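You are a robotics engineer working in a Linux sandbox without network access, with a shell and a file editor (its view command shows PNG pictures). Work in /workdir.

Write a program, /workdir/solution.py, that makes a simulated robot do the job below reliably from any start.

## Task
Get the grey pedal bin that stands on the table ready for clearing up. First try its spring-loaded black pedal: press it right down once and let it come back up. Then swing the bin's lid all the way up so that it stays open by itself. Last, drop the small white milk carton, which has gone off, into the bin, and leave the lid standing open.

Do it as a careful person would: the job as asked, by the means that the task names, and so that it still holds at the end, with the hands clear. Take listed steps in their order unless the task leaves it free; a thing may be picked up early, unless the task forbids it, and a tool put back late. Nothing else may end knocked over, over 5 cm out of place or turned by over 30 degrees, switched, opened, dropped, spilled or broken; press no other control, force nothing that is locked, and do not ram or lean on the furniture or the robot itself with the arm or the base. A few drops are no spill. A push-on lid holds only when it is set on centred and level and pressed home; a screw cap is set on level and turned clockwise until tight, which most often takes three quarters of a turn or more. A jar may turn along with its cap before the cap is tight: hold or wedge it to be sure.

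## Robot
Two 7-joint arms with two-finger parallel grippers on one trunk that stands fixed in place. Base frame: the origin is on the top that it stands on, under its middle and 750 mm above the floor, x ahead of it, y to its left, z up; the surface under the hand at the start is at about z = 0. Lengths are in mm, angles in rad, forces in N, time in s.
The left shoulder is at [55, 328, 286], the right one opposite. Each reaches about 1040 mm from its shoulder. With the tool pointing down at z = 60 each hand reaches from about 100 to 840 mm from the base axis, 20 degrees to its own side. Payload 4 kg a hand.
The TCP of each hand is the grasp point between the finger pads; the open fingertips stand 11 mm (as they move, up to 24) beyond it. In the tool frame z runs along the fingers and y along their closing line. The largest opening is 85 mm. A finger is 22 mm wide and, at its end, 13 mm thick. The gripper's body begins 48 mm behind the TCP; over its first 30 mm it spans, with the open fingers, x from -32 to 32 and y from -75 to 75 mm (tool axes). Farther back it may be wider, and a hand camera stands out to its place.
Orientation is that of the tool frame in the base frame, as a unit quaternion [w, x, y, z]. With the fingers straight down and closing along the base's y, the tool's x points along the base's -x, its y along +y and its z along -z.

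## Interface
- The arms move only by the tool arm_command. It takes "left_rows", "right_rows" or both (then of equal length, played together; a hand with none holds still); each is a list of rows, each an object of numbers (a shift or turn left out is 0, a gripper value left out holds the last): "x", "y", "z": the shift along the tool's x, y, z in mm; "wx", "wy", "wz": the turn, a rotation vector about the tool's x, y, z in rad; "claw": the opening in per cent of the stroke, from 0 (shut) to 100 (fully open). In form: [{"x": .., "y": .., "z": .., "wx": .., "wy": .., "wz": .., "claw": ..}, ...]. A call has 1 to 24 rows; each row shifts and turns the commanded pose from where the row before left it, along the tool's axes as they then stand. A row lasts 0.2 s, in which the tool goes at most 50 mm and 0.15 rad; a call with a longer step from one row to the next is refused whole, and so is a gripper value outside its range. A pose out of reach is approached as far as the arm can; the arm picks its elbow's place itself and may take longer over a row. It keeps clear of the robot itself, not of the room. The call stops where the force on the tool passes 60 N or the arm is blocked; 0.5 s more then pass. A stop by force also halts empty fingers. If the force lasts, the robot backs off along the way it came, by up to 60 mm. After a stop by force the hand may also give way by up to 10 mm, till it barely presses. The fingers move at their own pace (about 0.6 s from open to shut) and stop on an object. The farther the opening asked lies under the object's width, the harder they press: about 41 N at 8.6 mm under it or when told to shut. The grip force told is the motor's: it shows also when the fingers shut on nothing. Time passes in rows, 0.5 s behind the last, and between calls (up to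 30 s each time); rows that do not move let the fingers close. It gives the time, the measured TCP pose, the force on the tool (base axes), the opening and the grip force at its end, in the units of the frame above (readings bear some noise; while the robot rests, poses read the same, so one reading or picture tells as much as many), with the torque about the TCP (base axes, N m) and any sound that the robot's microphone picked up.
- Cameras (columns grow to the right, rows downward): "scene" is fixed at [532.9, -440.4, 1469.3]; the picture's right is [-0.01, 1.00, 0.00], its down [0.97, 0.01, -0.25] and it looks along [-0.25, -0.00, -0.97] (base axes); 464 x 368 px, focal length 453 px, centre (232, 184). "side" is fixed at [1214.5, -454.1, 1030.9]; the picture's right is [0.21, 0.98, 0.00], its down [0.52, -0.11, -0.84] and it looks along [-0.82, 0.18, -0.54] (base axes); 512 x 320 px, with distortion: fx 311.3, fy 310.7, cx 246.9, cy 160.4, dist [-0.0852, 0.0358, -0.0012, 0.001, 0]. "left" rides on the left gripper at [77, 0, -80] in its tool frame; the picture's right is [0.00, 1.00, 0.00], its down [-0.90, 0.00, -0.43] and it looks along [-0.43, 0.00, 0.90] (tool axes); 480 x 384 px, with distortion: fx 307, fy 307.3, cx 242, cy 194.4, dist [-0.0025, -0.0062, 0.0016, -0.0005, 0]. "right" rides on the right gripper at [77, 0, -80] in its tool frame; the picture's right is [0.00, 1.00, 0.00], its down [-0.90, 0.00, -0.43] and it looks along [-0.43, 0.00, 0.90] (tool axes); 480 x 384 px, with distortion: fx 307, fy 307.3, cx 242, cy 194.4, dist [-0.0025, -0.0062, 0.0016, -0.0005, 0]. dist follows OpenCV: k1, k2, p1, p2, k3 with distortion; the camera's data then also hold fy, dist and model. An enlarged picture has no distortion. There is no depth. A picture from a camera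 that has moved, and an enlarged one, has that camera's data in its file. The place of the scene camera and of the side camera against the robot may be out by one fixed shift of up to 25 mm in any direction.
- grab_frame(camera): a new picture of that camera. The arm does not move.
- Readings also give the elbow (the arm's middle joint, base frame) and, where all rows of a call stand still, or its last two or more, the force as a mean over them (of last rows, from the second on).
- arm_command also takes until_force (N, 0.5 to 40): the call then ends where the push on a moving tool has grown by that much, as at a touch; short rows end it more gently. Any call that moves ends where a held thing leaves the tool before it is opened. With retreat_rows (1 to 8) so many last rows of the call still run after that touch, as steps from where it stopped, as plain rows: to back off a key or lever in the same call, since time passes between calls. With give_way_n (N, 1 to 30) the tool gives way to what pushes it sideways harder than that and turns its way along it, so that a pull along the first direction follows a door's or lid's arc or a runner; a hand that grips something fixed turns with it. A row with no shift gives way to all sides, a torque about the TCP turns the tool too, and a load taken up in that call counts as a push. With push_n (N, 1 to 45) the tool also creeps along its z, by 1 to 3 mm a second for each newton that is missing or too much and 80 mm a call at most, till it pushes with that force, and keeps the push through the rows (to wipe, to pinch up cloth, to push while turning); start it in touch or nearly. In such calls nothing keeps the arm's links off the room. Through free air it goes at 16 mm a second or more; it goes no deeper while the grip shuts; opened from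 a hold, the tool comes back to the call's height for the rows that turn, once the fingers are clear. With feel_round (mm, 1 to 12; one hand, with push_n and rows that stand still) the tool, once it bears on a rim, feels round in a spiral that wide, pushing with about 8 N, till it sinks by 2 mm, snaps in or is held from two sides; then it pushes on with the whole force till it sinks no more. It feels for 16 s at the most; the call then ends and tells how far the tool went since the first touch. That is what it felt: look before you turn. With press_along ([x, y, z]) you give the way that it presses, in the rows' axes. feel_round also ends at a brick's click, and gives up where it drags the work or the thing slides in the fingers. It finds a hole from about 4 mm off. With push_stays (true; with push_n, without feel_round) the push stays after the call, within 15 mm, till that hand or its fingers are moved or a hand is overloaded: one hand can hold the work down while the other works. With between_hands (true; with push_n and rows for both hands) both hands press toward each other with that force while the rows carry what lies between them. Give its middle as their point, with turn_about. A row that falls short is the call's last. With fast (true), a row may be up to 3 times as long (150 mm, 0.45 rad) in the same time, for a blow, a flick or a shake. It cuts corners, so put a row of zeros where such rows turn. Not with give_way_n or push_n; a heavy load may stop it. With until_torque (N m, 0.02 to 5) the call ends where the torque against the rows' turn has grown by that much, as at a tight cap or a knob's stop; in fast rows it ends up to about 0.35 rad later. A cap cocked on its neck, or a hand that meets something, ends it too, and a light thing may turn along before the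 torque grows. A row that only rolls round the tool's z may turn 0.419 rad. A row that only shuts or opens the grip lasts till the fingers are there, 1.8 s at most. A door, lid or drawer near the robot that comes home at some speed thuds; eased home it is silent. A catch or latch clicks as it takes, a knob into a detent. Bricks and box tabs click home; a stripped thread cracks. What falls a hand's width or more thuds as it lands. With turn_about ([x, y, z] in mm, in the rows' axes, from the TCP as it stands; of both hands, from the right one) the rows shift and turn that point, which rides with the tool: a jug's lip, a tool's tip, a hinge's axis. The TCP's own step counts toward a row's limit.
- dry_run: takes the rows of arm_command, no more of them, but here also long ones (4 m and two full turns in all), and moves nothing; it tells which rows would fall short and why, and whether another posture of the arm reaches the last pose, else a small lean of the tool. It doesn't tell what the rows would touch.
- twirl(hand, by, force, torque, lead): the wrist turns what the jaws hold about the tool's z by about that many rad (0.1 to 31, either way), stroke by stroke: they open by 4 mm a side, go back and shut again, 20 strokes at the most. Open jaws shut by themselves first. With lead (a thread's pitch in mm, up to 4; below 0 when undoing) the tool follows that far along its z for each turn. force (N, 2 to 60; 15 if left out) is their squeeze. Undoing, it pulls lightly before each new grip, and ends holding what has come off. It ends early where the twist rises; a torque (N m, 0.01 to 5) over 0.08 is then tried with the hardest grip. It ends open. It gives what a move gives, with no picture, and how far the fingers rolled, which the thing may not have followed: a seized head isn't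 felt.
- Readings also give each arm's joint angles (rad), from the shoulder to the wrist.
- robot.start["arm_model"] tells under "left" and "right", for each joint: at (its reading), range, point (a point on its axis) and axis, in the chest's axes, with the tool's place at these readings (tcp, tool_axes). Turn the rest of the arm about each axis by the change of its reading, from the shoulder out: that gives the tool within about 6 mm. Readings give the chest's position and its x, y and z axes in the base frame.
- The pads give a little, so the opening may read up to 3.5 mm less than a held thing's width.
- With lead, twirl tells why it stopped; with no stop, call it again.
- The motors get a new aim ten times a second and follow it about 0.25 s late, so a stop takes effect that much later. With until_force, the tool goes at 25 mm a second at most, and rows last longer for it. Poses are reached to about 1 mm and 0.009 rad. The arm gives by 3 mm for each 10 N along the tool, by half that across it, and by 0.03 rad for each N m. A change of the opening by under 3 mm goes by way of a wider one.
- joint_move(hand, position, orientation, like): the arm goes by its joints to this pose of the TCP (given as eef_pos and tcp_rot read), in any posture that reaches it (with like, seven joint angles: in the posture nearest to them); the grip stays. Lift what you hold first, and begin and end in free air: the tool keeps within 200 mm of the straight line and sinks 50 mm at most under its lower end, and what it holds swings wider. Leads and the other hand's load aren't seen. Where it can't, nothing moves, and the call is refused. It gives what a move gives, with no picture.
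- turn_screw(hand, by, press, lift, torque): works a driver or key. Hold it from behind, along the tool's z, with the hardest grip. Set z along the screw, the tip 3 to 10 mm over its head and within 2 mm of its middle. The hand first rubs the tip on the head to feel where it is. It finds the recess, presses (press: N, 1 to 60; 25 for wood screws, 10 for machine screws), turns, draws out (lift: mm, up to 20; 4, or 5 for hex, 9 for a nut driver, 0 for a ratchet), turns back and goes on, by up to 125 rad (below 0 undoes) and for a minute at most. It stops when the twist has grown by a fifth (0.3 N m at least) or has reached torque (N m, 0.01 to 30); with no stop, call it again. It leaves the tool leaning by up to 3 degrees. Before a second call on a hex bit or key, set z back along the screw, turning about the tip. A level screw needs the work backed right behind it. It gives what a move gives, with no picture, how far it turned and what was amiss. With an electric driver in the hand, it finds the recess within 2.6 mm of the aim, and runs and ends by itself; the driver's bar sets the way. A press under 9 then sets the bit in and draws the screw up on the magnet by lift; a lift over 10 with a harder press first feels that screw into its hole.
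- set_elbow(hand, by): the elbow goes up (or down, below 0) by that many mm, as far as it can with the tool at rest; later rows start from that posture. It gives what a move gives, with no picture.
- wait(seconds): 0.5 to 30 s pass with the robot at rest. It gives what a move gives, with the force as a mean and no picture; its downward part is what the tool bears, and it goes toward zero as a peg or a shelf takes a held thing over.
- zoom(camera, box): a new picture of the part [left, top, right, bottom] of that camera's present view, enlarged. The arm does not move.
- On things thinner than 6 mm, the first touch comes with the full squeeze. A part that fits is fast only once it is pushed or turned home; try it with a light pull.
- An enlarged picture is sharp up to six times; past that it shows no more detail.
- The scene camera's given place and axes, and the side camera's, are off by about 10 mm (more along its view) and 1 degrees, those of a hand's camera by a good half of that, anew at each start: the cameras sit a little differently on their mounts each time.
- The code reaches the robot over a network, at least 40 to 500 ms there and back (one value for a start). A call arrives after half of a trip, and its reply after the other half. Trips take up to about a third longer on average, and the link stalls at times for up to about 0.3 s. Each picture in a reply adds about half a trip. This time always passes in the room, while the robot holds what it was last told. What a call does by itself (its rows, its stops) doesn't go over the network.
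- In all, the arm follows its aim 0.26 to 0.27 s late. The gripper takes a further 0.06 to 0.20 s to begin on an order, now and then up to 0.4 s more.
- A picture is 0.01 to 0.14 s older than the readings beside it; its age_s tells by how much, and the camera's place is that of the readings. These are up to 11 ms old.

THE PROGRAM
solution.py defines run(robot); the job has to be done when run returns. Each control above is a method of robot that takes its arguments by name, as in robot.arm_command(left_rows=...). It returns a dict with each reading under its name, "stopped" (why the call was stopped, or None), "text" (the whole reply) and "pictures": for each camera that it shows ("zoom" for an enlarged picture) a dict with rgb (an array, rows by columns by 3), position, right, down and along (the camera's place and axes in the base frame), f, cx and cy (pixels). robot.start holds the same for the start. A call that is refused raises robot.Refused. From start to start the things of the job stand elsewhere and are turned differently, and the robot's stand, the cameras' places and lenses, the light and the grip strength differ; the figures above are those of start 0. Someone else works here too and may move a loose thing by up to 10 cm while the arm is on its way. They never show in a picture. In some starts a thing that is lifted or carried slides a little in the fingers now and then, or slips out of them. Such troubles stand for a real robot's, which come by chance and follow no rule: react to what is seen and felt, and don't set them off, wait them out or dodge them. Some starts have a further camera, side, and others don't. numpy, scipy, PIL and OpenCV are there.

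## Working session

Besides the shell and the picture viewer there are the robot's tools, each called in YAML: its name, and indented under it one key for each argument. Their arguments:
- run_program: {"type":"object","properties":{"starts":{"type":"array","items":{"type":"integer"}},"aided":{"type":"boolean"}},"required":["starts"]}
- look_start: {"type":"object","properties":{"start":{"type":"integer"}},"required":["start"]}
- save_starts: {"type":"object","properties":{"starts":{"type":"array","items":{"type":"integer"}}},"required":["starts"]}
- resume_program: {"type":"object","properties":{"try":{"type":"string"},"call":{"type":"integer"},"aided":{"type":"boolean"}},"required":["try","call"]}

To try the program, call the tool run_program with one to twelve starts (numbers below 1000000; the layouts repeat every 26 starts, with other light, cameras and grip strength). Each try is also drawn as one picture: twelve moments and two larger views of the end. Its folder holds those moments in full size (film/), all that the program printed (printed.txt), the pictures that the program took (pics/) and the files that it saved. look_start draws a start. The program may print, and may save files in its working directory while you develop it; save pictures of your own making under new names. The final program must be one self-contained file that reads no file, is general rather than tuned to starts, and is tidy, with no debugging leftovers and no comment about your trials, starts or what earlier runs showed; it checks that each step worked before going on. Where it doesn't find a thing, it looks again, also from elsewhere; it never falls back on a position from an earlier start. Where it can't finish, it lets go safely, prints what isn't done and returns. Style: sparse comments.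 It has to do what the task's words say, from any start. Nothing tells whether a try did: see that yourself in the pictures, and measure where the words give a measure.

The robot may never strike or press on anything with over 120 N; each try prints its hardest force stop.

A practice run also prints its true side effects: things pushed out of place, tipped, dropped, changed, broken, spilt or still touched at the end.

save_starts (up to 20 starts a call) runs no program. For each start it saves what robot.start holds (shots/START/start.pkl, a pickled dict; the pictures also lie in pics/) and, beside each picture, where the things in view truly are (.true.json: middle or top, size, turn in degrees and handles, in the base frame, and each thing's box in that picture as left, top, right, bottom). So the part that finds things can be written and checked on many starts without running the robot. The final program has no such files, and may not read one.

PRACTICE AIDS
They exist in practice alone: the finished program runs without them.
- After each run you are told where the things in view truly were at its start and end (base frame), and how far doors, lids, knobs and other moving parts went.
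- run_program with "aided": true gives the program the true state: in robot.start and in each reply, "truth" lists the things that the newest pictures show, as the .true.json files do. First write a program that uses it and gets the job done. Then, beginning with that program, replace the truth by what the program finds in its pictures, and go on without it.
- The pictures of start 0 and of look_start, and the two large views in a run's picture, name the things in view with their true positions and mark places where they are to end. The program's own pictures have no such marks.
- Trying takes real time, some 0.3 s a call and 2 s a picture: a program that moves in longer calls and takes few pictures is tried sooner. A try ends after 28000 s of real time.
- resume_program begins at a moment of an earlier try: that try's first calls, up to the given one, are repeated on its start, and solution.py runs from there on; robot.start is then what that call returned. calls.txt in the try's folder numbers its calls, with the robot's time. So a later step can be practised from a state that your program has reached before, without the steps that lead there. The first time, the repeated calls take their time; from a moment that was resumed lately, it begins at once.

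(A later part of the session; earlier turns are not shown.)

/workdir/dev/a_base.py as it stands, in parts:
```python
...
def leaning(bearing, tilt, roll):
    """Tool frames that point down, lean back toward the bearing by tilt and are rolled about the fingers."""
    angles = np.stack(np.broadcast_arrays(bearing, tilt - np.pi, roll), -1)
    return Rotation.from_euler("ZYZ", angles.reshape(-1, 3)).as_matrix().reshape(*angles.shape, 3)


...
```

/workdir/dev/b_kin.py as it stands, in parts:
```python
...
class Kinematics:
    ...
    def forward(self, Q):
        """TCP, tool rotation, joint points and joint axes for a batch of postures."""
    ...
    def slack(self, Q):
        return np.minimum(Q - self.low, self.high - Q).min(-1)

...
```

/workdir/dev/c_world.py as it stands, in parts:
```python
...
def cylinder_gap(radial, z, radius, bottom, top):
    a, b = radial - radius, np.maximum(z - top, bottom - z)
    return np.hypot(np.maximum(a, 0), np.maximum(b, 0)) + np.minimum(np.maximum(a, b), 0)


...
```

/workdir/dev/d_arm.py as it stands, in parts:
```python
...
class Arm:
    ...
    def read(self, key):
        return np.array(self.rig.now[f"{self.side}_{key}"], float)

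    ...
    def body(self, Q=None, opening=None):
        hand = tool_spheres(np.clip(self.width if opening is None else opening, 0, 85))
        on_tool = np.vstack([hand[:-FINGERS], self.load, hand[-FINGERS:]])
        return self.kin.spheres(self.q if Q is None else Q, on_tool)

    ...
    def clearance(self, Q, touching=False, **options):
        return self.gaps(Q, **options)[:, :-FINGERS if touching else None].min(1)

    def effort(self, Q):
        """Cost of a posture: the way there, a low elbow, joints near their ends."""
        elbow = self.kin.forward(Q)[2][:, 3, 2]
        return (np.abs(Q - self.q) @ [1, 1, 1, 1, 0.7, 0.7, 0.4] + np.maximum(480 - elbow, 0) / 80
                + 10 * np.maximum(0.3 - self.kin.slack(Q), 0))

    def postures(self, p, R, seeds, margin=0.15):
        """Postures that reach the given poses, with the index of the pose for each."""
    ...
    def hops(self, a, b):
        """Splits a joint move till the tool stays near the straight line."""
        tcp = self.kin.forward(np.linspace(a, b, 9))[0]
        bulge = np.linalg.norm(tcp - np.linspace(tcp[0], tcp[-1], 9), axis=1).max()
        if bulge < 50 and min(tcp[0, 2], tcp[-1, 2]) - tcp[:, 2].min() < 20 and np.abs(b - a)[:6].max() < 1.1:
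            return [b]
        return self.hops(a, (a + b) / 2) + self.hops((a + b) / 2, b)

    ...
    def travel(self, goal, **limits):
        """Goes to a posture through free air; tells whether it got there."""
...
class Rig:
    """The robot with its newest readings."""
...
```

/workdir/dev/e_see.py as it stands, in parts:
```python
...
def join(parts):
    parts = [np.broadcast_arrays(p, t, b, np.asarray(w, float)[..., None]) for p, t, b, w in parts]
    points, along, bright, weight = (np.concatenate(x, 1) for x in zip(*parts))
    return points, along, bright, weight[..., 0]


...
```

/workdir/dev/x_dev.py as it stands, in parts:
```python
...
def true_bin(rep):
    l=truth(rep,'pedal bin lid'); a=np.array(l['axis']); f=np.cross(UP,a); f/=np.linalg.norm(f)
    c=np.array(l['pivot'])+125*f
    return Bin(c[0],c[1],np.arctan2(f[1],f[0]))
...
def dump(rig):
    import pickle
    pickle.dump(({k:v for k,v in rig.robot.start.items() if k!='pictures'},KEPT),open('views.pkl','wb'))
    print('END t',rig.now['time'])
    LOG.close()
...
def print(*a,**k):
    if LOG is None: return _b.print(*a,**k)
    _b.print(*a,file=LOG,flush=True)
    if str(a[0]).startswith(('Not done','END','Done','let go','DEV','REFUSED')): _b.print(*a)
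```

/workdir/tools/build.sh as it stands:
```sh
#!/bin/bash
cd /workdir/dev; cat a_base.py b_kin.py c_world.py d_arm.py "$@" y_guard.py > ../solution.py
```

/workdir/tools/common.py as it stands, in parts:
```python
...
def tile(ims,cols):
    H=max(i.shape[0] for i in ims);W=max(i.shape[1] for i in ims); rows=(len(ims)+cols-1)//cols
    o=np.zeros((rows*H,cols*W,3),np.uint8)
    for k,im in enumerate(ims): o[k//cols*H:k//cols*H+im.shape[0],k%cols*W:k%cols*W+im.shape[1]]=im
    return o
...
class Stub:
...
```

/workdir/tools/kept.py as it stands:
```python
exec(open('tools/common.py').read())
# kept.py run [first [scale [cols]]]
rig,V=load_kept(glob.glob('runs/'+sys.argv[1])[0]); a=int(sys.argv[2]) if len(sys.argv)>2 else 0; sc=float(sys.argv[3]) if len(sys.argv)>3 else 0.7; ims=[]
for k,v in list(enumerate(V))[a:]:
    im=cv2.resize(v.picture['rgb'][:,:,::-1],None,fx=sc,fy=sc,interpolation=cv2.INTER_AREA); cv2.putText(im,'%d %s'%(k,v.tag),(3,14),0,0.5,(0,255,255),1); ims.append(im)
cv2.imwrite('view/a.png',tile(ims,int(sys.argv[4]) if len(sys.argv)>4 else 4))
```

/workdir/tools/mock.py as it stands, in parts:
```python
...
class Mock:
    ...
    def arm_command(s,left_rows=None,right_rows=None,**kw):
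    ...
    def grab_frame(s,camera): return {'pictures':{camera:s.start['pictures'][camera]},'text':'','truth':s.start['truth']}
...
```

```bash
cd /workdir; grep -v '  pedal' runs/012_start0/log.txt | cut -c1-190 | tail -n +9; echo; cat runs/012_start22/log.txt | cut -c1-200; grep -v '  pedal' runs/012_start3/log.txt | cut -c1-190 | tail -n 14; timeout 100 python3 tools/kept.py 012_start0 20 0.8
```

```text
carton fit [586.97 -47.54  -1.44   2.01] [0.91 1.   0.96 1.  ]
  begin 252 40 free 19 cost 6.5 [-0.17  0.44 -0.16  2.01  0.3   1.33  1.33]
in place 0.7050142229776072
  begin 254 156 free 17 cost 1.8 [-1.74 -1.1  -1.92  1.97  0.37  1.53 -0.47]
in place 0.5632959375164034
  lid 2 t 119.5 p [259.0, -421.9, 406.7] F [-0.6, 1.2, -1.4] w 0.0 q [-1.738, -0.918, -1.66, 2.032, 0.564, 1.412, -0.337] stop None | 
  lid 5 t 122.6 p [258.4, -470.8, 504.3] F [-0.6, 0.5, -0.7] w 0.0 q [-1.691, -0.681, -1.447, 1.901, 0.754, 1.477, -0.171] stop None | 
  lid 8 t 125.6 p [258.6, -554.2, 572.1] F [0.0, 0.0, -0.2] w 0.0 q [-1.733, -0.468, -1.314, 1.742, 0.892, 1.457, -0.012] stop None | 
  lid 11 t 128.6 p [258.3, -656.9, 600.3] F [0.0, 0.1, 0.0] w 0.0 q [-1.953, -0.278, -1.372, 1.597, 0.972, 1.368, 0.096] stop None | 
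  lid end t 132.8 p [259.4, -684.9, 599.5] F [-0.2, 0.2, 0.5] w 0.0 q [-2.094, -0.23, -1.477, 1.559, 0.984, 1.344, 0.119] stop stopped in row 17 (right hand): the force on the tool changed b
lid 0.9379774409560125 0.007850420089731476
     (27.0, 22.0, 62.0) 0.93 [586.97 -47.54] 119.99999999999999
carton view [586.97 -47.54] 0.9292208126682527 (27.0, 22.0, 62.0) [586.97 -47.54   0.     2.09]
     (27.0, 22.0, 62.0) 0.81 [586.97 -47.54] 119.99999999999999
carton view [586.97 -47.54] 0.8084939859174657 (27.0, 22.0, 62.0) [586.97 -47.54   0.     2.09]
carton fit [586.27 -47.35   0.02   2.01] [0.96 1.   0.69 1.  ]
  begin 452 452 free 74 cost 0.0 [-2.4  -0.84 -2.46  1.03 -0.49  1.42  0.27]
pregrasp [-2.25 -0.6  -2.81  0.01] [[0.7 1. ]] -5.069768012750737e-10
down t 160.7 p [586.2, -47.8, 85.9] F [-0.5, -0.1, 0.4] w 84.7 q [-2.361, -0.979, -2.428, 1.192, -0.623, 1.187, 0.368] stop None | 
gripped t 162.5 p [586.1, -47.1, 86.9] F [0.2, 0.9, -0.1] w 63.5 q [-2.36, -0.977, -2.428, 1.19, -0.621, 1.189, 0.367] stop None | 
lifted t 165.7 p [585.4, -48.2, 196.8] F [-0.3, -0.8, -0.2] w 0.0 q [-2.365, -0.859, -2.382, 1.051, -0.553, 1.417, 0.305] stop stopped in row 10 (right hand): the held thing left the tool; t
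let go at [585.4 -48.2 196.8] 165.7 stopped in row 10 (right hand): the held thing left the tool; the commanded pose is now the measured one
     (27.0, 22.0, 62.0) 0.78 [585.4 -48.2] 119.99999999999999
     (62.0, 27.0, 23.0) 0.51 [595.4 -48.2] 119.99999999999999
     (62.0, 23.0, 27.0) 0.55 [595.4 -53.2] 119.99999999999999
carton view [585.4 -48.2] 0.7835069748679095 (27.0, 22.0, 62.0) [585.4  -48.2    0.     2.09]
     (27.0, 22.0, 62.0) 0.78 [585.4 -48.2] 119.99999999999999
     (62.0, 27.0, 23.0) 0.44 [570.4 -48.2] 119.99999999999999
     (62.0, 23.0, 27.0) 0.43 [555.4 -68.2] 20.0
carton view [585.4 -48.2] 0.7776275248949286 (27.0, 22.0, 62.0) [585.4  -48.2    0.     2.09]
carton fit [586.72 -46.22  -0.93   1.99] [0.86 1.   0.81 1.  ]
  begin 371 371 free 74 cost 0.0 [-2.34 -0.88 -2.29  1.02 -0.63  1.47  0.32]
pregrasp [-1.59 -1.07 -1.91  0.01] [[0.7 1. ]] -0.0036096162466747643
down t 182.6 p [586.8, -46.1, 86.1] F [0.4, -0.3, 0.4] w 85.1 q [-2.304, -1.025, -2.278, 1.189, -0.757, 1.244, 0.426] stop None | 
gripped t 184.3 p [587.0, -46.8, 86.1] F [-0.9, -0.6, -0.4] w 64.4 q [-2.306, -1.025, -2.276, 1.189, -0.757, 1.244, 0.426] stop None | 
lifted t 186.9 p [586.2, -46.2, 196.5] F [-0.6, -0.2, -2.1] w 63.8 q [-2.313, -0.908, -2.222, 1.038, -0.682, 1.471, 0.353] stop None | 
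  begin 287 176 free 32 cost 5.1 [-1.67 -0.29 -0.54  1.42 -0.13  1.63  0.12]
over t 193.4 p [246.8, -554.1, 517.4] F [0.6, 0.7, -1.7] w 63.5 q [-1.623, -0.286, -0.52, 1.419, -0.113, 1.63, 0.098] stop None | 
lowered t 202.6 p [246.3, -554.7, 346.4] F [-0.1, -0.2, -2.0] w 57.0 q [-1.599, -0.339, -0.559, 1.997, -0.145, 1.101, 0.11] stop None | 
released t 203.8 p [246.3, -554.8, 346.7] F [0.9, -1.1, 0.0] w 85.4 q [-1.599, -0.339, -0.557, 1.997, -0.145, 1.101, 0.11] stop None | heard: thud
let go at [ 245.7 -554.2  517. ] 206.2 
OFF None [-0.92 -0.49 -1.18  1.31 -2.38 -2.04  1.74] [-1.96 -1.11 -0.03  1.33 -0.45  1.81 -0.01]
OFF None [-1.16 -0.5  -0.96  1.3  -1.34 -0.43  1.23] [-1.55 -0.77 -0.68  1.31 -1.46  0.04  0.85]
OFF None [-1.52 -0.83 -1.4   1.49  0.56  1.77 -1.59] [-1.9  -1.4  -0.55  1.49 -0.16  1.6  -0.7 ]
OFF None [-1.52 -0.83 -1.4   1.48  0.56  1.77 -1.59] [-1.9  -1.4  -0.55  1.49 -0.16  1.6  -0.7 ]
OFF None [-1.47 -0.78 -1.06  1.4   0.38  1.81 -1.22] [-1.61 -0.95 -0.84  1.4   0.18  1.74 -0.95]
OFF None [-1.16 -0.75 -0.88  1.31  0.46  1.81 -1.04] [-1.71 -1.07 -0.29  1.32 -0.19  1.71 -0.31]
OFF None [-1.66 -0.69 -1.35  1.31  0.52  1.88 -1.97] [-1.89 -1.07 -0.8   1.32  0.05  1.73 -1.42]
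OFF None [-1.66 -0.7  -1.35  1.31  0.52  1.88 -1.97] [-1.89 -1.07 -0.8   1.32  0.05  1.73 -1.42]
OFF None [-1.67 -0.72 -1.31  1.31  0.48  1.86 -1.94] [-1.76 -0.92 -1.03  1.32  0.26  1.76 -1.66]
OFF None [-1.68 -0.76 -1.25  1.31  0.44  1.84 -1.89] [-1.76 -0.92 -1.03  1.32  0.26  1.76 -1.66]
lid 0.9095097198542714 0.0004702303092926742
END t 259.7

bin first [ 248. -552.] [ 254.65 -567.74   -0.17    0.  ] [  0.64  -0.69 -16.82   0.01   0.01  -0.  ] 0.8813925821909784
bin view 89.0 [array([ 249.56, -578.56,   -0.16,   -0.  ]), array([ -2.54,   0.94, -12.23,   0.  ,   0.01,   0.  ])] 0.7951702810398489
bin view 90.0 [array([ 256.1 , -577.68,   -0.18,    0.  ]), array([ -0.6 ,  -3.26, -12.72,   0.  ,   0.  ,  -0.  ])] 0.7635541844002846
bin fit [ 249.84 -569.87    0.32    0.  ] 90.0 [  3.76   0.8  -18.18   0.     0.01   0.  ] [0.89 1.   0.79 0.89 0.76 0.92] [0.5  0.59 0.53]
     (27.0, 22.0, 62.0) 0.82 [ 338. -304.] 45.0
carton view [ 338. -294.] 0.8185046702382065 (27.0, 22.0, 62.0) [ 338.   -304.      0.      0.79]
     (27.0, 22.0, 62.0) 0.75 [ 343. -304.] 45.0
carton view [ 338. -304.] 0.7509145774250104 (27.0, 22.0, 62.0) [ 343.   -304.      0.      0.79]
carton fit [ 339.38 -302.71   -0.57    0.84] [0.85 1.   0.73 1.  ]
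Not done: the pedal could not be pressed
END t 57.3
carton view [664.03 117.72] 0.8315083508643714 (27.0, 22.0, 62.0) [664.03 117.72   0.     2.88]
carton fit [663.46 116.78   0.88   2.76] [0.83 1.   0.83 1.  ]
  begin 405 405 free 75 cost 0.0 [ 0.49  0.9   0.44  0.8  -0.34  1.49 -1.37]
pregrasp [-0.45 -0.46 -2.52  0.01] [[0.93 1.  ]] 0.004855886154113727
down t 148.8 p [663.0, 117.1, 86.6] F [0.3, -0.6, -0.5] w 85.2 q [0.511, 1.002, 0.426, 1.002, -0.382, 1.206, -1.319] stop None | 
gripped t 150.5 p [662.8, 117.0, 87.9] F [0.2, 0.7, -0.3] w 62.5 q [0.511, 1.002, 0.428, 0.997, -0.382, 1.213, -1.323] stop None | 
lifted t 153.3 p [661.3, 116.6, 198.1] F [-0.9, 0.0, -2.8] w 62.5 q [0.497, 0.904, 0.442, 0.829, -0.346, 1.464, -1.365] stop None | 
  begin 60 17 free 40 cost 5.7 [-0.55  0.63  0.54  0.35 -0.43  1.82 -0.23]
over t 161.9 p [550.8, 709.0, 517.3] F [-0.2, 0.0, -2.7] w 61.4 q [-0.545, 0.63, 0.557, 0.358, -0.442, 1.815, -0.229] stop None | 
lowered t 170.6 p [551.6, 709.2, 350.0] F [-0.8, -0.2, -3.5] w 60.7 q [-0.353, 0.499, 0.552, 1.183, -0.342, 1.154, -0.099] stop None | 
released t 171.9 p [551.6, 709.3, 350.3] F [-0.2, -0.7, 0.0] w 85.1 q [-0.353, 0.499, 0.552, 1.183, -0.342, 1.154, -0.099] stop None | heard: thud
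let go at [552.1 710.7 519.9] 174.4 
lid 0.6918430581806584 0.0
END t 182.4
```

View /workdir/view/a.png

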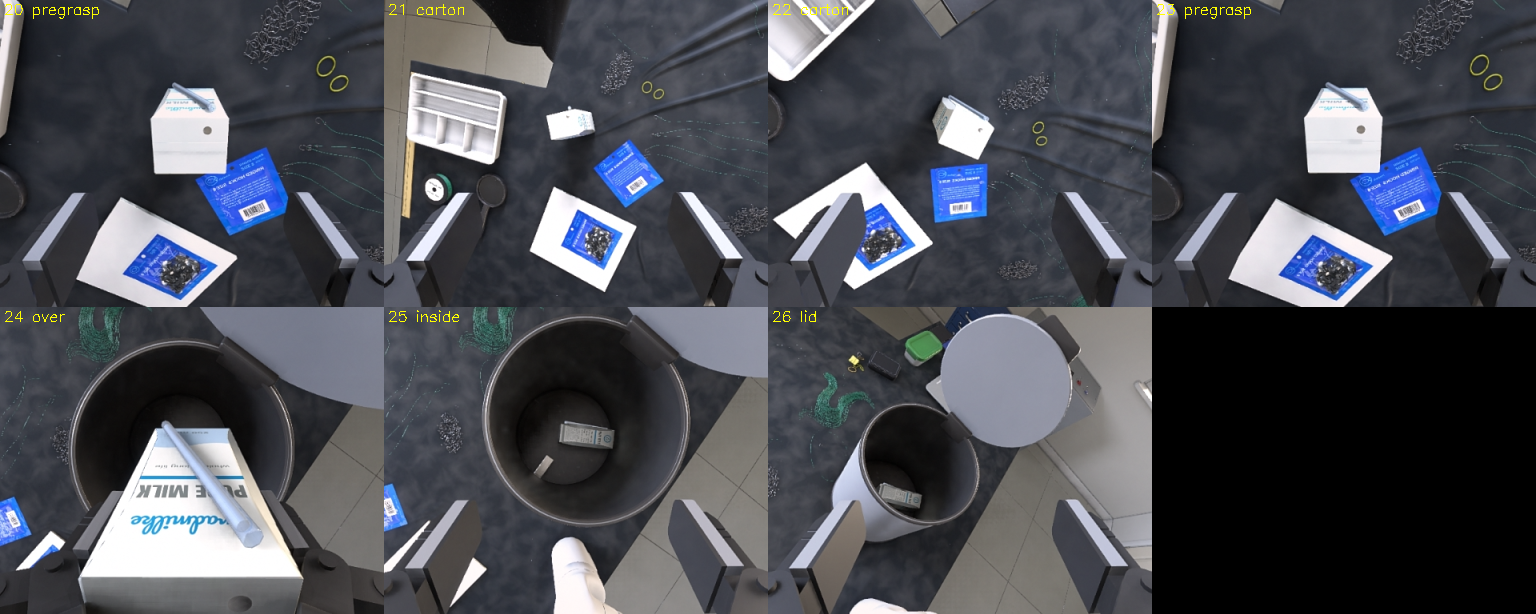

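```bash
cd /workdir; tail -24 runs/012_start3/calls.txt | head -12; cp solution.py /tmp/sol_012.py; cat > solution.py <<'E'
def run(robot):
    def go(dz=0,claw=None):
        r={'z':dz} if claw is None else {'claw':claw}
        return robot.arm_command(left_rows=[r])
    print(robot.start['left_eef_pos'])
    for k in range(8):
        a=go(claw=0); robot.grab_frame(camera='left') if k in(0,2,4) else 0
        print('z',a['left_eef_pos'][2],'w',a['left_gripper_width'],'grip',a['left_grasp_force'],a['left_force'])
        go(claw=100); go(-4)
E
```

```text
75 132.7 s joint_move
76 135.2 s joint_move
77 135.3 s grab_frame
78 139.6 s joint_move
79 139.8 s grab_frame
80 142.8 s joint_move
81 142.9 s grab_frame
82 148.8 s arm_command
83 150.5 s arm_command
84 153.3 s arm_command
85 156.3 s joint_move
86 158.1 s joint_move
```

resume_program:
  try: "012_start3"
  call: 82

```text
start 3: the program ran to its end; ended at 181 s after 27 calls; force stops 0; side effects: none; picture: runs/013_start3/film.png
truly, at the start (base frame, mm): pedal middle [658.0, 615.0, 39.0], turned to -0.0 degrees (shut 0.0, open 6.0); pedal bin lid middle [552.0, 721.0, 363.0], turned to -0.0 degrees (shut 0.0, open 94.0); milk carton middle [663.0, 118.0, 63.0], turned 69.0 degrees; hook rig middle [430.0, 317.0, 0.0]; hook rig middle [406.0, 285.0, 0.0]; hook rig middle [437.0, 325.0, 0.0]; hook rig middle [475.0, 338.0, 0.0]; hook rig middle [482.0, 360.0, 0.0]; unsorted hook rig middle [302.0, -158.0, 0.0]
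truly, at the end (base frame, mm): pedal middle [658.0, 615.0, 39.0], turned to -0.0 degrees (shut 0.0, open 6.0); pedal bin lid middle [447.0, 826.0, 474.0], turned to 94.0 degrees (shut 0.0, open 94.0); milk carton middle [663.0, 119.0, 63.0], turned 68.0 degrees; bin top [552.0, 721.0, 24.0], turned 45.0 degrees; rubber band middle [530.0, 127.0, 1.0]; tied hook middle [566.0, 218.0, 1.0], turned 137.0 degrees; tied hook middle [591.0, 237.0, 0.0], turned 175.0 degrees; tied hook middle [543.0, 189.0, 0.0], turned 118.0 degrees; empty pouch middle [655.0, 257.0, 2.0]; tied hook middle [601.0, 246.0, 0.0], turned 159.0 degrees; tied hook middle [558.0, 220.0, 0.0], turned 157.0 degrees; rubber band middle [518.0, 150.0, 1.0]; short fishing line middle [520.0, 31.0, 0.0]; hook pouch middle [803.0, 352.0, 11.0]; foam board middle [832.0, 341.0, 3.0], turned 126.0 degrees; sorting tray middle [940.0, -64.0, 18.0], turned 135.0 degrees
truly, parts that move: pedal turns from 0 (shut) to 6 (open) degrees: -0 at the start, -0 to 6.5 on the way, -0 at the end; pedal bin lid turns from 0 (shut) to 94 (open) degrees: -0 at the start, -0 to 94 on the way, 94 at the end
[663.7, 116.4, 87.7]
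z 88.0 w 62.1 grip 22.1 [0.0, 0.5, 1.4]
z 91.2 w 59.3 grip 23.0 [0.3, -0.9, 0.2]
z 95.1 w 57.1 grip 24.0 [-0.8, -0.4, 0.3]
z 99.1 w 56.8 grip 23.8 [0.6, -0.1, 0.0]
z 102.1 w 56.9 grip 23.4 [1.3, 0.3, -0.4]
z 106.4 w 56.8 grip 23.3 [0.4, -0.8, -1.0]
z 111.6 w 56.9 grip 24.1 [-0.1, -0.2, 0.2]
z 115.0 w 56.6 grip 24.2 [0.4, 0.1, 0.5]
```

```bash
cd /workdir; cat > tools/off.py <<'E'
exec(open('tools/common.py').read())
import re
for d in sys.argv[1:]:
  for run in sorted(glob.glob('runs/'+d)):
    if not os.path.exists(run+'/log.txt'): continue
    st,out=pickle.load(open(run+'/views.pkl','rb')); st['pictures']={}; rig=Rig(Stub(st)); side=[v['side'] for t,v in out if t=='inplace' or t=='carton'][0]; arm=[a for a in rig.arms if a.side==side][0]
    for l in open(run+'/log.txt'):
        if l.startswith(('OFF None','REFUSED')):
            got,want=[np.array(x.split(),float) for x in re.findall(r'\[([^\]]*)\]',l)[-2:]]
            o=[]
            for q in (want,got):
                C,r=arm.body(q); C=C[0]; z=C[:,2]; mast=cylinder_gap(np.hypot(C[:,0]+0.25*z,C[:,1]),z,60,0,1000)-r; up=np.hypot(C[:,0],C[:,1])-r
                oth,sz=arm.other.body(); tcp,_,pts,_=arm.kin.forward(q)
                o.append('elbow %s mast %4d axis %4d other %4d'%(pts[0,3].round(),mast[2:].min(),up[2:].min(),(cdist(C,oth[0])-sz-r[:,None]).min()))
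            print(run[5:],l[:3],' | '.join(o),'tcp',tcp[0].round(),'dq %.2f'%np.abs(got-want).max())
E
timeout 100 python3 tools/off.py '012*'; python3 - <<'E'
import pickle
s=pickle.load(open('/workdir/shots/0/start.pkl','rb')); print(s['arm_model']['right']); print(s['text'][:200])
E
```

```text
012_start0 OFF elbow [198.  21. 473.] mast  156 axis  114 other  141 | elbow [ -70. -174.  654.] mast   63 axis   75 other  165 tcp [ 214. -327.  643.] dq 3.85
012_start0 OFF elbow [ 47. -35. 585.] mast   62 axis  -15 other  128 | elbow [ -30. -144.  652.] mast   62 axis   73 other  225 tcp [ 445. -243. 1020.] dq 0.47
012_start0 OFF elbow [188.  65. 354.] mast  122 axis  101 other  135 | elbow [ 34. -16. 565.] mast   41 axis  -36 other  120 tcp [ 292. -312.  552.] dq 0.89
012_start0 OFF elbow [188.  65. 354.] mast  122 axis  101 other  135 | elbow [ 34. -16. 565.] mast   41 axis  -36 other  120 tcp [ 294. -310.  554.] dq 0.89
012_start0 OFF elbow [ 66.  15. 527.] mast   64 axis   -6 other  103 | elbow [ 21. -33. 581.] mast   35 axis  -35 other  130 tcp [ 251. -340.  576.] dq 0.27
012_start0 OFF elbow [106.  37. 486.] mast   87 axis   36 other  102 | elbow [-63. -67. 590.] mast  -26 axis   -2 other  154 tcp [ 216. -325.  643.] dq 0.73
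012_start0 OFF elbow [170.  25. 484.] mast  139 axis   90 other  131 | elbow [ 74. -58. 606.] mast   98 axis   19 other  140 tcp [ 290. -352.  585.] dq 0.55
012_start0 OFF elbow [170.  25. 484.] mast  139 axis   90 other  131 | elbow [ 74. -54. 603.] mast   97 axis   18 other  138 tcp [ 290. -349.  585.] dq 0.55
012_start0 OFF elbow [115.   4. 536.] mast  110 axis   41 other  113 | elbow [ 78. -48. 598.] mast   98 axis   17 other  134 tcp [ 292. -351.  582.] dq 0.28
012_start0 OFF elbow [115.   4. 536.] mast  110 axis   41 other  113 | elbow [ 83. -37. 586.] mast   98 axis   16 other  127 tcp [ 291. -350.  583.] dq 0.23
{'at': [1.99561, -0.68539, 1.08559, 1.61879, 0.61854, 1.83068, 2.29947], 'range': [[-3.05433, 3.05433], [-2.19911, 2.19911], [-3.05433, 3.05433], [0.03491, 2.53073], [-3.05433, 3.05433], [-2.04204, 2.04204], [-3.05433, 3.05433]], 'point': [[60.0, -330.0, -128.3], [64.9, -327.8, 0.0], [125.6, -446.5, 162.9], [176.0, -565.0, 329.4], [305.7, -412.1, 386.6], [373.7, -335.7, 413.9], [373.7, -335.5, 246.5]], 'axis': [[0.0, 0.0, 1.0], [-0.9111, -0.4122, 0.0], [-0.2609, 0.5767, -0.7742], [-0.7072, 0.4318, 0.5599], [-0.6439, -0.7204, -0.2577], [-0.7455, 0.6665, -0.0005], [-0.0008, -0.0002, 1.0]], 'slides': [False, False, False, False, False, False, False], 'tcp': [373.9, -335.5, 104.4], 'tool_axes': [[-1.0, 0.0009, -0.0008], [0.0009, 1.0, 0.0002], [0.0008, 0.0002, -1.0]]}
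time: 0.0
left_eef_pos: [373.6, 335.4, 390.0]
left_tcp_rot: [0.0, 0.0, 1.0, 0.0]
left_force: [0.5, -0.2, -0.5]
left_wrist_torque: [0.02, -0.01, -0.03]
left_gripper_width: 85.5
left_grasp_force: 0.0
le
```

```bash
cd /workdir; cat > dev/e6.py <<'E'
def run(robot):
    import pickle
    rig=Rig(robot); rig.room.bin=true_bin(robot.start); arm=rig.arms[1]; left=rig.arms[0]; rng=rig.rng; H=[]
    orig=Arm.hop
    def hop(self,q):
        a=self.q; r=orig(self,q); H.append((self.side,a,q,self.q,self.other.q,r)); return r
    Arm.hop=hop
    n=600
    P=rng.uniform([150,-600,420],[550,-200,700],(n,3)); R=leaning(rng.uniform(0,np.pi,n),rng.uniform(0,1.5,n),rng.uniform(-3,3,n))
    Q,i=arm.postures(P,R,3); e=arm.kin.forward(Q)[2][:,3]
    Q=Q[(e[:,1]>-140)&(arm.clearance(Q)>45)&(Q[:,1]<0)&(Q[:,0]<0)&(arm.kin.slack(Q)>0.3)]
    order=[0]
    for _ in range(15):
        d=np.abs(Q-Q[order[-1]]).max(1); d[order]=99; order.append(int(d.argmin()))
    for rnd in range(2):
        for k in order: arm.travel(Q[k])
        if rnd==0:
            Ql,i=left.postures(np.tile([250,700,500],(40,1)),leaning(rng.uniform(-3,3,40),0.2,0),4); e=left.kin.forward(Ql)[2][:,3]
            ok=left.clearance(Ql)>40; print('left',left.travel(Ql[ok][np.argmax(e[ok,1]-60*left.effort(Ql[ok]))]),left.read('elbow')); order=order[::-1]
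    pickle.dump(({k:v for k,v in robot.start.items() if k!='pictures'},H),open('hops.pkl','wb')); print('END',len(H))
E
tools/build.sh e_see.py f_find.py x_dev.py e6.py; cd /tmp && timeout 200 python3 /workdir/tools/mock.py 0; cat /tmp/log.txt | head -5
```

```text
END 61
calls 61 cpu 2.189603567123413
left True [ 83.  220.7 691.1]
END 61
```

run_program:
  starts: [0]
  aided: true

```text
start 0: the program ran to its end; ended at 189 s after 74 calls; force stops 0; side effects: bin lid was not taken as far as it goes; picture: runs/014_start0/film.png
truly, at the start (base frame, mm): pedal middle [250.0, -420.0, 39.0], turned to -0.0 degrees (shut 0.0, open 6.0); pedal bin lid middle [250.0, -569.0, 363.0], turned to -0.0 degrees (shut 0.0, open 94.0); milk carton middle [586.0, -48.0, 63.0], turned -155.0 degrees; spool of braid middle [330.0, 300.0, 11.0], turned -98.0 degrees; long wooden rule middle [410.0, 411.0, 2.0], turned 0.0 degrees; pedal bin middle [250.0, -570.0, 173.0], turned -180.0 degrees; sorting tray middle [530.0, 260.0, 18.0], turned -90.0 degrees; magnifying glass middle [320.0, 150.0, 9.0], turned -10.0 degrees; hook rig middle [555.0, -364.0, 0.0]; hook pouch middle [333.0, -131.0, 11.0]; hook rig middle [575.0, -353.0, 0.0]; empty pouch middle [505.0, -168.0, 2.0]
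truly, at the end (base frame, mm): pedal middle [250.0, -420.0, 39.0], turned to -0.0 degrees (shut 0.0, open 6.0); pedal bin lid middle [250.0, -569.0, 363.0], turned to -0.0 degrees (shut 0.0, open 94.0); milk carton middle [586.0, -48.0, 63.0], turned -155.0 degrees
truly, parts that move: pedal turns from 0 (shut) to 6 (open) degrees: -0 at the start, -0 to -0 on the way, -0 at the end; pedal bin lid turns from 0 (shut) to 94 (open) degrees: -0 at the start, -0 to -0 on the way, -0 at the end
END 74
```

```bash
cd /workdir; grep left runs/014_start0/log.txt; cat > tools/t3.py <<'E'
exec(open('tools/common.py').read())
st,H=pickle.load(open('runs/014_start0/hops.pkl','rb')); st['pictures']={}; rig=Rig(Stub(st)); arm,left=rig.arms[1],rig.arms[0]
for side,a,want,got,oq,ok in H:
    if side=='left': print('left'); continue
    oth,sz=left.body(oq); o=[]
    for q in (want,got):
        C,r=arm.body(q); C=C[0]; z=C[:,2]; mast=cylinder_gap(np.hypot(C[:,0]+0.25*z,C[:,1]),z,60,0,1000)-r
        o.append('e %-18s m %4d o %4d'%(arm.kin.forward(q)[2][0,3].round(),mast[2:].min(),(cdist(C,oth[0])-sz-r[:,None]).min()))
    print(' | '.join(o),'dq %.2f'%np.abs(got-want).max(),'SAME' if np.abs(got-a).max()<0.01 else '', want[[1,5]])
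E
timeout 100 python3 tools/t3.py
```

```text
left True [ 10.6 445.5 685.5]
e [  59. -576.  627.] m  277 o  480 | e [  63. -582.  623.] m  279 o  480 dq 0.03  [-0.64  1.69]
e [ -43. -535.  639.] m  266 o  460 | e [ -42. -546.  632.] m  267 o  460 dq 0.03  [-0.59  1.55]
e [-151. -409.  641.] m  239 o  502 | e [-156. -418.  636.] m  240 o  502 dq 0.04  [-0.58  1.6 ]
e [-145. -246.  644.] m  112 o  370 | e [-150. -250.  642.] m  116 o  376 dq 0.03  [-0.56  1.66]
e [ -32. -133.  646.] m   51 o  223 | e [ -51. -135.  641.] m   39 o  232 dq 0.08  [-0.55  1.71]
e [ 126. -126.  648.] m  180 o  201 | e [ 102. -114.  644.] m  152 o  187 dq 0.12  [-0.54  1.77]
e [295. -22. 449.]   m  191 o  217 | e [-182. -133.  568.] m    5 o  223 dq 1.85  [-1.18  1.7 ]
e [   2. -284.  700.] m  200 o  360 | e [  -1. -287.  700.] m  201 o  364 dq 0.05  [-0.18  1.35]
e [ 32. -69. 614.]   m   64 o  152 | e [ 10. -70. 612.]   m   43 o  158 dq 0.08  [-0.68  1.52]
e [295. -22. 449.]   m  191 o  217 | e [-182. -132.  567.] m    4 o  223 dq 1.86  [-1.18  1.7 ]
e [-114. -190.  642.] m   61 o  203 | e [-115. -185.  640.] m   55 o  202 dq 0.02  [-0.55  1.55]
e [ -34. -260.  690.] m  160 o  223 | e [ -31. -262.  691.] m  164 o  223 dq 0.02  [-0.27  1.62]
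e [ 73. -73. 619.]   m  104 o  151 | e [ 79. -69. 615.]   m  109 o  148 dq 0.02  [-0.65  1.63]
e [ 362. -132.  501.] m  223 o  322 | e [135. -50. 591.]   m  150 o  143 dq 0.72  [-1.03  1.64]
e [ 362. -132.  501.] m  223 o  322 | e [119. -54. 597.]   m  140 o  141 dq 0.79  [-1.03  1.64]
e [289. -24. 462.]   m  198 o  222 | e [142. -59. 597.]   m  159 o  150 dq 0.85  [-1.13  1.19]
e [302. -34. 462.]   m  201 o  228 | e [209. -83. 592.]   m  203 o  192 dq 0.63  [-1.13  1.31]
e [222. -31. 534.]   m  190 o  177 | e [154. -69. 602.]   m  172 o  160 dq 0.32  [-0.93  1.43]
e [222.  13. 468.]   m  171 o  169 | e [-16. -93. 625.]   m   34 o  184 dq 0.98  [-1.12  1.4 ]
e [  -8. -103.  633.] m   47 o  189 | e [  -9. -104.  634.] m   47 o  191 dq 0.01  [-0.59  0.86]
e [  -1. -112.  641.] m   61 o  196 | e [  -9. -121.  644.] m   60 o  205 dq 0.04  [-0.56  0.09]
e [   6. -123.  648.] m   74 o  203 | e [  -1. -127.  649.] m   71 o  209 dq 0.04  [-0.53 -0.68]
e [  12. -134.  655.] m   87 o  212 | e [   2. -138.  655.] m   81 o  218 dq 0.06  [-0.5  -1.45]
e [ 119. -121.  646.] m  171 o  195 | e [ 119. -120.  646.] m  171 o  195 dq 0.01  [-0.54 -1.71]
e [138. -97. 627.]   m  175 o  178 | e [129. -96. 629.]   m  168 o  175 dq 0.04  [-0.62 -1.28]
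e [159. -77. 607.]   m  179 o  168 | e [145. -76. 610.]   m  169 o  162 dq 0.05  [-0.7  -0.86]
e [180. -60. 585.]   m  185 o  165 | e [157. -53. 588.]   m  167 o  151 dq 0.08  [-0.78 -0.43]
e [203. -46. 561.]   m  190 o  169 | e [203. -46. 561.]   m  190 o  169 dq 0.13  [-0.86 -0.01]
e [226. -35. 535.]   m  193 o  181 | e [223. -33. 535.]   m  191 o  178 dq 0.02  [-0.94  0.42]
e [250. -27. 508.]   m  195 o  196 | e [240. -20. 506.]   m  190 o  186 dq 0.06  [-1.02  0.85]
e [273. -23. 479.]   m  197 o  212 | e [258. -11. 475.]   m  191 o  201 dq 0.06  [-1.1   1.27]
e [295. -22. 449.]   m  191 o  216 | e [270.  -0. 441.]   m  189 o  203 dq 0.09  [-1.18  1.7 ]
e [295. -22. 449.]   m  191 o  216 | e [270.   0. 441.]   m  189 o  203 dq 0.09 SAME [-1.18  1.7 ]
e [295. -22. 449.]   m  191 o  216 | e [270.   0. 441.]   m  189 o  203 dq 0.09 SAME [-1.18  1.7 ]
e [295. -22. 449.]   m  191 o  216 | e [270.   0. 441.]   m  189 o  203 dq 0.09 SAME [-1.18  1.7 ]
e [295. -22. 449.]   m  191 o  216 | e [270.   0. 441.]   m  189 o  203 dq 0.09 SAME [-1.18  1.7 ]
e [295. -22. 449.]   m  191 o  217 | e [270.   0. 441.]   m  189 o  203 dq 0.09 SAME [-1.18  1.7 ]
e [295. -22. 449.]   m  191 o  216 | e [270.   0. 441.]   m  189 o  203 dq 0.09 SAME [-1.18  1.7 ]
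e [295. -22. 449.]   m  191 o  217 | e [270.   0. 441.]   m  189 o  203 dq 0.09 SAME [-1.18  1.7 ]
e [295. -22. 449.]   m  191 o  216 | e [270.   0. 441.]   m  189 o  203 dq 0.09 SAME [-1.18  1.7 ]
e [295. -22. 449.]   m  191 o  217 | e [270.   0. 441.]   m  189 o  203 dq 0.09 SAME [-1.18  1.7 ]
left
e [295. -22. 449.]   m  191 o  305 | e [270.   0. 441.]   m  189 o  272 dq 0.09 SAME [-1.18  1.7 ]
e [295. -22. 449.]   m  191 o  305 | e [270.   0. 441.]   m  189 o  272 dq 0.09 SAME [-1.18  1.7 ]
e [295. -22. 449.]   m  191 o  305 | e [270.   0. 441.]   m  189 o  272 dq 0.09 SAME [-1.18  1.7 ]
e [295. -22. 449.]   m  191 o  305 | e [270.   0. 441.]   m  189 o  272 dq 0.09 SAME [-1.18  1.7 ]
e [295. -22. 449.]   m  191 o  305 | e [270.   0. 441.]   m  189 o  272 dq 0.09 SAME [-1.18  1.7 ]
e [295. -22. 449.]   m  191 o  305 | e [270.   0. 441.]   m  189 o  272 dq 0.09 SAME [-1.18  1.7 ]
e [295. -22. 449.]   m  191 o  305 | e [270.   0. 441.]   m  189 o  272 dq 0.09 SAME [-1.18  1.7 ]
e [295. -22. 449.]   m  191 o  305 | e [270.   0. 441.]   m  189 o  272 dq 0.09 SAME [-1.18  1.7 ]
e [295. -22. 449.]   m  191 o  305 | e [270.   0. 441.]   m  189 o  272 dq 0.09 SAME [-1.18  1.7 ]
e [295. -22. 449.]   m  191 o  305 | e [270.   0. 441.]   m  189 o  272 dq 0.09 SAME [-1.18  1.7 ]
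e [231. -13. 502.]   m  185 o  291 | e [225.  -9. 501.]   m  182 o  285 dq 0.04  [-1.03  0.79]
e [212. -24. 531.]   m  183 o  303 | e [212. -24. 531.]   m  184 o  303 dq 0.00  [-0.95  0.38]
e [192. -37. 558.]   m  181 o  319 | e [192. -37. 558.]   m  180 o  318 dq 0.16  [-0.87 -0.04]
e [172. -54. 583.]   m  178 o  339 | e [147. -49. 587.]   m  157 o  330 dq 0.09  [-0.78 -0.46]
e [154. -74. 606.]   m  174 o  362 | e [139. -71. 608.]   m  163 o  358 dq 0.05  [-0.7  -0.88]
e [136. -96. 627.]   m  173 o  388 | e [138. -96. 626.]   m  174 o  388 dq 0.01  [-0.62 -1.3 ]
e [ 119. -121.  646.] m  171 o  416 | e [ 118. -120.  646.] m  169 o  415 dq 0.01  [-0.54 -1.71]
e [  12. -134.  655.] m   87 o  423 | e [   4. -136.  655.] m   81 o  425 dq 0.04  [-0.5  -1.45]
e [ 35. -74. 619.]   m   70 o  357 | e [ 26. -77. 620.]   m   62 o  359 dq 0.05  [-0.65 -0.73]
e [ 86. -26. 575.]   m   97 o  295 | e [ 83. -26. 576.]   m   94 o  296 dq 0.01  [-0.81 -0.02]
e [150.   4. 525.]   m  136 o  257 | e [149.   5. 524.]   m  135 o  256 dq 0.02  [-0.96  0.69]
e [222.  13. 468.]   m  171 o  252 | e [-17. -92. 624.]   m   33 o  378 dq 0.98  [-1.12  1.4 ]
e [ 60. -32. 582.]   m   73 o  302 | e [ 60. -32. 582.]   m   73 o  302 dq 0.01  [-0.78  1.52]
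e [163.  -6. 534.]   m  150 o  273 | e [ 57. -37. 588.]   m   73 o  309 dq 0.39  [-0.93  1.4 ]
e [255.   2. 456.]   m  186 o  270 | e [113. -78. 618.]   m  144 o  364 dq 0.76  [-1.14  1.43]
e [ 429. -127.  300.] m  223 o  440 | e [ 326. -130.  543.] m  220 o  442 dq 1.14  [-1.53  1.46]
e [ 330. -132.  541.] m  220 o  444 | e [ 329. -132.  542.] m  220 o  444 dq 0.01  [-0.9   1.51]
e [ 332. -135.  541.] m  221 o  447 | e [ 313. -126.  553.] m  218 o  437 dq 0.07  [-0.91  1.49]
e [ 362. -132.  501.] m  223 o  444 | e [168. -46. 577.]   m  172 o  328 dq 0.62  [-1.03  1.64]
e [ 362. -132.  501.] m  223 o  444 | e [150. -48. 584.]   m  159 o  329 dq 0.67  [-1.03  1.64]
e [222. -21. 521.]   m  186 o  301 | e [195. -11. 525.]   m  170 o  284 dq 0.08  [-0.97  1.34]
e [295. -22. 449.]   m  191 o  305 | e [270.   0. 441.]   m  189 o  272 dq 0.09  [-1.18  1.7 ]
```

```bash
cd /workdir; cat > tools/t3.py <<'E'
exec(open('tools/common.py').read())
st,H=pickle.load(open('runs/014_start0/hops.pkl','rb')); st['pictures']={}; rig=Rig(Stub(st)); arm,left=rig.arms[1],rig.arms[0]
last=None
for side,a,want,got,oq,ok in H:
    if side=='left' or (np.abs(got-a).max()<0.01): continue
    tcp,R,pts,_=arm.kin.forward(want)
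    print('%.2f'%np.abs(got-want).max(),'from',a,'want',want,'got',got if np.abs(got-want).max()>0.07 else '')
E
timeout 100 python3 tools/t3.py | sed 's/  */ /g'
```

```text
0.03 from [ 2. -0.69 1.09 1.62 0.62 1.83 2.3 ] want [ 1.53 -0.64 1.11 1.68 0.06 1.69 2.25] got 
0.03 from [ 1.55 -0.66 1.09 1.68 0.08 1.69 2.22] want [ 1.07 -0.59 1.13 1.75 -0.5 1.55 2.2 ] got 
0.04 from [ 1.09 -0.62 1.11 1.75 -0.47 1.53 2.17] want [ 0.32 -0.58 0.91 1.74 -0.5 1.6 2.09] got 
0.03 from [ 0.35 -0.6 0.9 1.75 -0.48 1.58 2.05] want [-0.42 -0.56 0.68 1.74 -0.51 1.66 1.98] got 
0.08 from [-0.39 -0.57 0.69 1.74 -0.5 1.65 1.96] want [-1.16 -0.55 0.46 1.74 -0.51 1.71 1.86] got [-1.08 -0.57 0.48 1.74 -0.48 1.68 1.8 ]
0.12 from [-1.08 -0.57 0.48 1.74 -0.48 1.68 1.8 ] want [-1.91 -0.54 0.24 1.73 -0.52 1.77 1.75] got [-1.79 -0.56 0.27 1.74 -0.48 1.72 1.68]
1.85 from [-1.79 -0.56 0.27 1.74 -0.48 1.72 1.68] want [-2.24 -1.18 0.26 1.9 -0.69 1.7 1.75] got [-0.7 -0.83 -0.65 1.88 0.55 1.49 -0.11]
0.05 from [-0.7 -0.83 -0.65 1.88 0.55 1.49 -0.11] want [-0.74 -0.18 0.06 1.59 0.33 1.35 1.16] got 
0.08 from [-0.68 -0.18 0.1 1.59 0.34 1.35 1.14] want [-1.49 -0.68 0.16 1.75 -0.18 1.52 1.45] got [-1.4 -0.68 0.17 1.75 -0.14 1.52 1.38]
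1.86 from [-1.4 -0.68 0.17 1.75 -0.14 1.52 1.38] want [-2.24 -1.18 0.26 1.9 -0.69 1.7 1.75] got [-0.7 -0.83 -0.65 1.88 0.55 1.49 -0.11]
0.02 from [-0.7 -0.83 -0.65 1.88 0.55 1.49 -0.11] want [-0.71 -0.55 -0.92 1.61 0.25 1.55 0.26] got 
0.02 from [-0.73 -0.56 -0.92 1.61 0.24 1.55 0.27] want [-0.72 -0.27 -1.19 1.34 -0.05 1.62 0.63] got 
0.02 from [-0.73 -0.26 -1.21 1.34 -0.04 1.62 0.62] want [-1.65 -0.65 -0.72 1.52 -0.66 1.63 1.19] got 
0.72 from [-1.67 -0.66 -0.71 1.52 -0.68 1.64 1.21] want [-2.58 -1.03 -0.25 1.71 -1.26 1.64 1.75] got [-1.85 -0.75 -0.59 1.7 -0.54 0.95 1.22]
0.79 from [-1.85 -0.75 -0.59 1.7 -0.54 0.95 1.22] want [-2.58 -1.03 -0.25 1.71 -1.26 1.64 1.75] got [-1.8 -0.73 -0.6 1.7 -0.48 0.93 1.16]
0.85 from [-1.8 -0.73 -0.6 1.7 -0.48 0.93 1.16] want [-2.23 -1.13 -0.69 1.49 -0.46 1.19 0.59] got [-1.9 -0.72 -1.21 1.49 0.39 1.16 -0.12]
0.63 from [-1.9 -0.72 -1.21 1.49 0.39 1.16 -0.12] want [-2.28 -1.13 -0.99 1.39 -0.02 1.31 -0.05] got [-2.15 -0.74 -1.56 1.38 0.61 1.45 -0.58]
0.32 from [-2.15 -0.74 -1.56 1.38 0.61 1.45 -0.58] want [-2.09 -0.93 -0.97 1.49 0.2 1.43 -0.63] got [-1.95 -0.7 -1.23 1.49 0.51 1.54 -0.94]
0.98 from [-1.95 -0.7 -1.23 1.49 0.51 1.54 -0.94] want [-2.03 -1.12 -0.38 1.6 -0.21 1.4 -0.68] got [-1.29 -0.62 -0.95 1.58 0.66 1.64 -1.66]
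0.01 from [-1.29 -0.62 -0.95 1.58 0.66 1.64 -1.66] want [-1.31 -0.59 -0.76 1.55 1.13 0.86 -0.94] got 
0.04 from [-1.3 -0.59 -0.76 1.56 1.14 0.87 -0.94] want [-1.33 -0.56 -0.56 1.53 1.59 0.09 -0.22] got 
0.04 from [-1.28 -0.54 -0.56 1.52 1.59 0.13 -0.19] want [-1.34 -0.53 -0.37 1.5 2.06 -0.68 0.5 ] got 
0.06 from [-1.31 -0.52 -0.36 1.5 2.09 -0.66 0.48] want [-1.36 -0.5 -0.18 1.47 2.52 -1.45 1.22] got 
0.01 from [-1.3 -0.5 -0.16 1.48 2.55 -1.43 1.19] want [-1.87 -0.54 -0.4 1.46 2.62 -1.71 -2.16] got 
0.04 from [-1.87 -0.54 -0.39 1.46 2.61 -1.71 -2.15] want [-1.92 -0.62 -0.31 1.52 2.2 -1.28 -1.66] got 
0.05 from [-1.88 -0.61 -0.31 1.52 2.23 -1.26 -1.68] want [-1.96 -0.7 -0.23 1.57 1.79 -0.86 -1.18] got 
0.08 from [-1.91 -0.69 -0.23 1.57 1.82 -0.82 -1.19] want [-2.01 -0.78 -0.15 1.63 1.37 -0.43 -0.69] got [-1.93 -0.77 -0.16 1.63 1.37 -0.35 -0.63]
0.13 from [-1.93 -0.77 -0.16 1.63 1.37 -0.35 -0.63] want [-2.05 -0.86 -0.06 1.68 0.96 -0.01 -0.2 ] got [-2.05 -0.86 -0.06 1.68 1.08 -0.01 -0.33]
0.02 from [-2.05 -0.86 -0.06 1.68 1.08 -0.01 -0.33] want [-2.1 -0.94 0.02 1.74 0.55 0.42 0.28] got 
0.06 from [-2.09 -0.94 0.02 1.74 0.57 0.42 0.27] want [-2.14 -1.02 0.1 1.79 0.13 0.85 0.77] got 
0.06 from [-2.11 -1.02 0.08 1.8 0.19 0.85 0.72] want [-2.19 -1.1 0.18 1.85 -0.28 1.27 1.26] got 
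0.09 from [-2.14 -1.11 0.16 1.85 -0.24 1.26 1.2 ] want [-2.24 -1.18 0.26 1.9 -0.69 1.7 1.75] got [-2.15 -1.2 0.21 1.91 -0.65 1.63 1.66]
0.04 from [-2.15 -1.2 0.21 1.91 -0.65 1.63 1.66] want [-2.08 -1.03 0.06 1.79 0.16 0.79 0.7 ] got 
0.00 from [-2.06 -1.03 0.04 1.8 0.2 0.79 0.67] want [-2.05 -0.95 -0.02 1.74 0.57 0.38 0.23] got 
0.16 from [-2.05 -0.95 -0.02 1.74 0.57 0.37 0.23] want [-2.01 -0.87 -0.09 1.68 0.98 -0.04 -0.25] got [-2.01 -0.87 -0.1 1.68 0.82 -0.04 -0.09]
0.09 from [-2.01 -0.87 -0.1 1.68 0.82 -0.04 -0.09] want [-1.98 -0.78 -0.17 1.62 1.39 -0.46 -0.73] got [-1.89 -0.77 -0.19 1.62 1.43 -0.38 -0.71]
0.05 from [-1.89 -0.77 -0.19 1.62 1.43 -0.38 -0.71] want [-1.94 -0.7 -0.25 1.57 1.8 -0.88 -1.21] got 
0.01 from [-1.89 -0.69 -0.26 1.57 1.84 -0.83 -1.22] want [-1.91 -0.62 -0.32 1.51 2.21 -1.3 -1.68] got 
0.01 from [-1.92 -0.62 -0.32 1.52 2.2 -1.3 -1.67] want [-1.87 -0.54 -0.4 1.46 2.62 -1.71 -2.16] got 
0.04 from [-1.87 -0.54 -0.39 1.46 2.62 -1.71 -2.16] want [-1.36 -0.5 -0.18 1.47 2.52 -1.45 1.22] got 
0.05 from [-1.32 -0.5 -0.17 1.48 2.54 -1.44 1.2 ] want [-1.5 -0.65 -0.22 1.51 1.85 -0.73 0.73] got 
0.01 from [-1.46 -0.65 -0.23 1.51 1.9 -0.69 0.71] want [-1.67 -0.81 -0.28 1.54 1.17 -0.02 0.26] got 
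0.02 from [-1.67 -0.81 -0.28 1.54 1.16 -0.01 0.28] want [-1.85 -0.96 -0.33 1.57 0.48 0.69 -0.21] got 
0.98 from [-1.85 -0.96 -0.34 1.57 0.5 0.69 -0.23] want [-2.03 -1.12 -0.38 1.6 -0.21 1.4 -0.68] got [-1.29 -0.62 -0.95 1.58 0.66 1.63 -1.66]
0.01 from [-1.29 -0.62 -0.95 1.58 0.66 1.63 -1.66] want [-1.59 -0.78 -0.73 1.57 0.25 1.52 -1.33] got 
0.39 from [-1.59 -0.78 -0.73 1.57 0.26 1.52 -1.34] want [-1.89 -0.93 -0.5 1.55 -0.15 1.4 -1.01] got [-1.58 -0.76 -0.69 1.54 0.21 1.41 -1.4 ]
0.76 from [-1.58 -0.76 -0.69 1.54 0.21 1.41 -1.4 ] want [-2.12 -1.14 -0.74 1.42 -0.11 1.43 -0.69] got [-1.82 -0.64 -1.43 1.41 0.65 1.63 -1.41]
1.14 from [-1.82 -0.64 -1.43 1.41 0.65 1.63 -1.41] want [-2.65 -1.53 -0.78 1.29 -0.44 1.46 0.02] got [-2.54 -0.9 -1.92 1.28 0.67 1.54 -0.84]
0.01 from [-2.54 -0.9 -1.92 1.28 0.67 1.54 -0.84] want [-2.54 -0.9 -1.3 1.38 0.01 1.51 0.13] got 
0.07 from [-2.54 -0.9 -1.3 1.38 0.01 1.51 0.13] want [-2.54 -0.91 -0.67 1.48 -0.65 1.49 1.11] got 
0.62 from [-2.48 -0.87 -0.71 1.48 -0.58 1.44 1.06] want [-2.58 -1.03 -0.25 1.71 -1.26 1.64 1.75] got [-1.96 -0.8 -0.56 1.7 -0.68 1.02 1.33]
0.67 from [-1.96 -0.8 -0.56 1.7 -0.68 1.02 1.33] want [-2.58 -1.03 -0.25 1.71 -1.26 1.64 1.75] got [-1.9 -0.77 -0.57 1.7 -0.61 0.99 1.27]
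0.08 from [-1.9 -0.77 -0.57 1.7 -0.61 0.99 1.27] want [-2.07 -0.97 -0.16 1.8 -0.65 1.34 1.51] got [-1.99 -0.96 -0.18 1.8 -0.59 1.29 1.44]
0.09 from [-1.99 -0.96 -0.18 1.8 -0.59 1.29 1.44] want [-2.24 -1.18 0.26 1.9 -0.69 1.7 1.75] got [-2.15 -1.2 0.21 1.91 -0.65 1.63 1.66]
```

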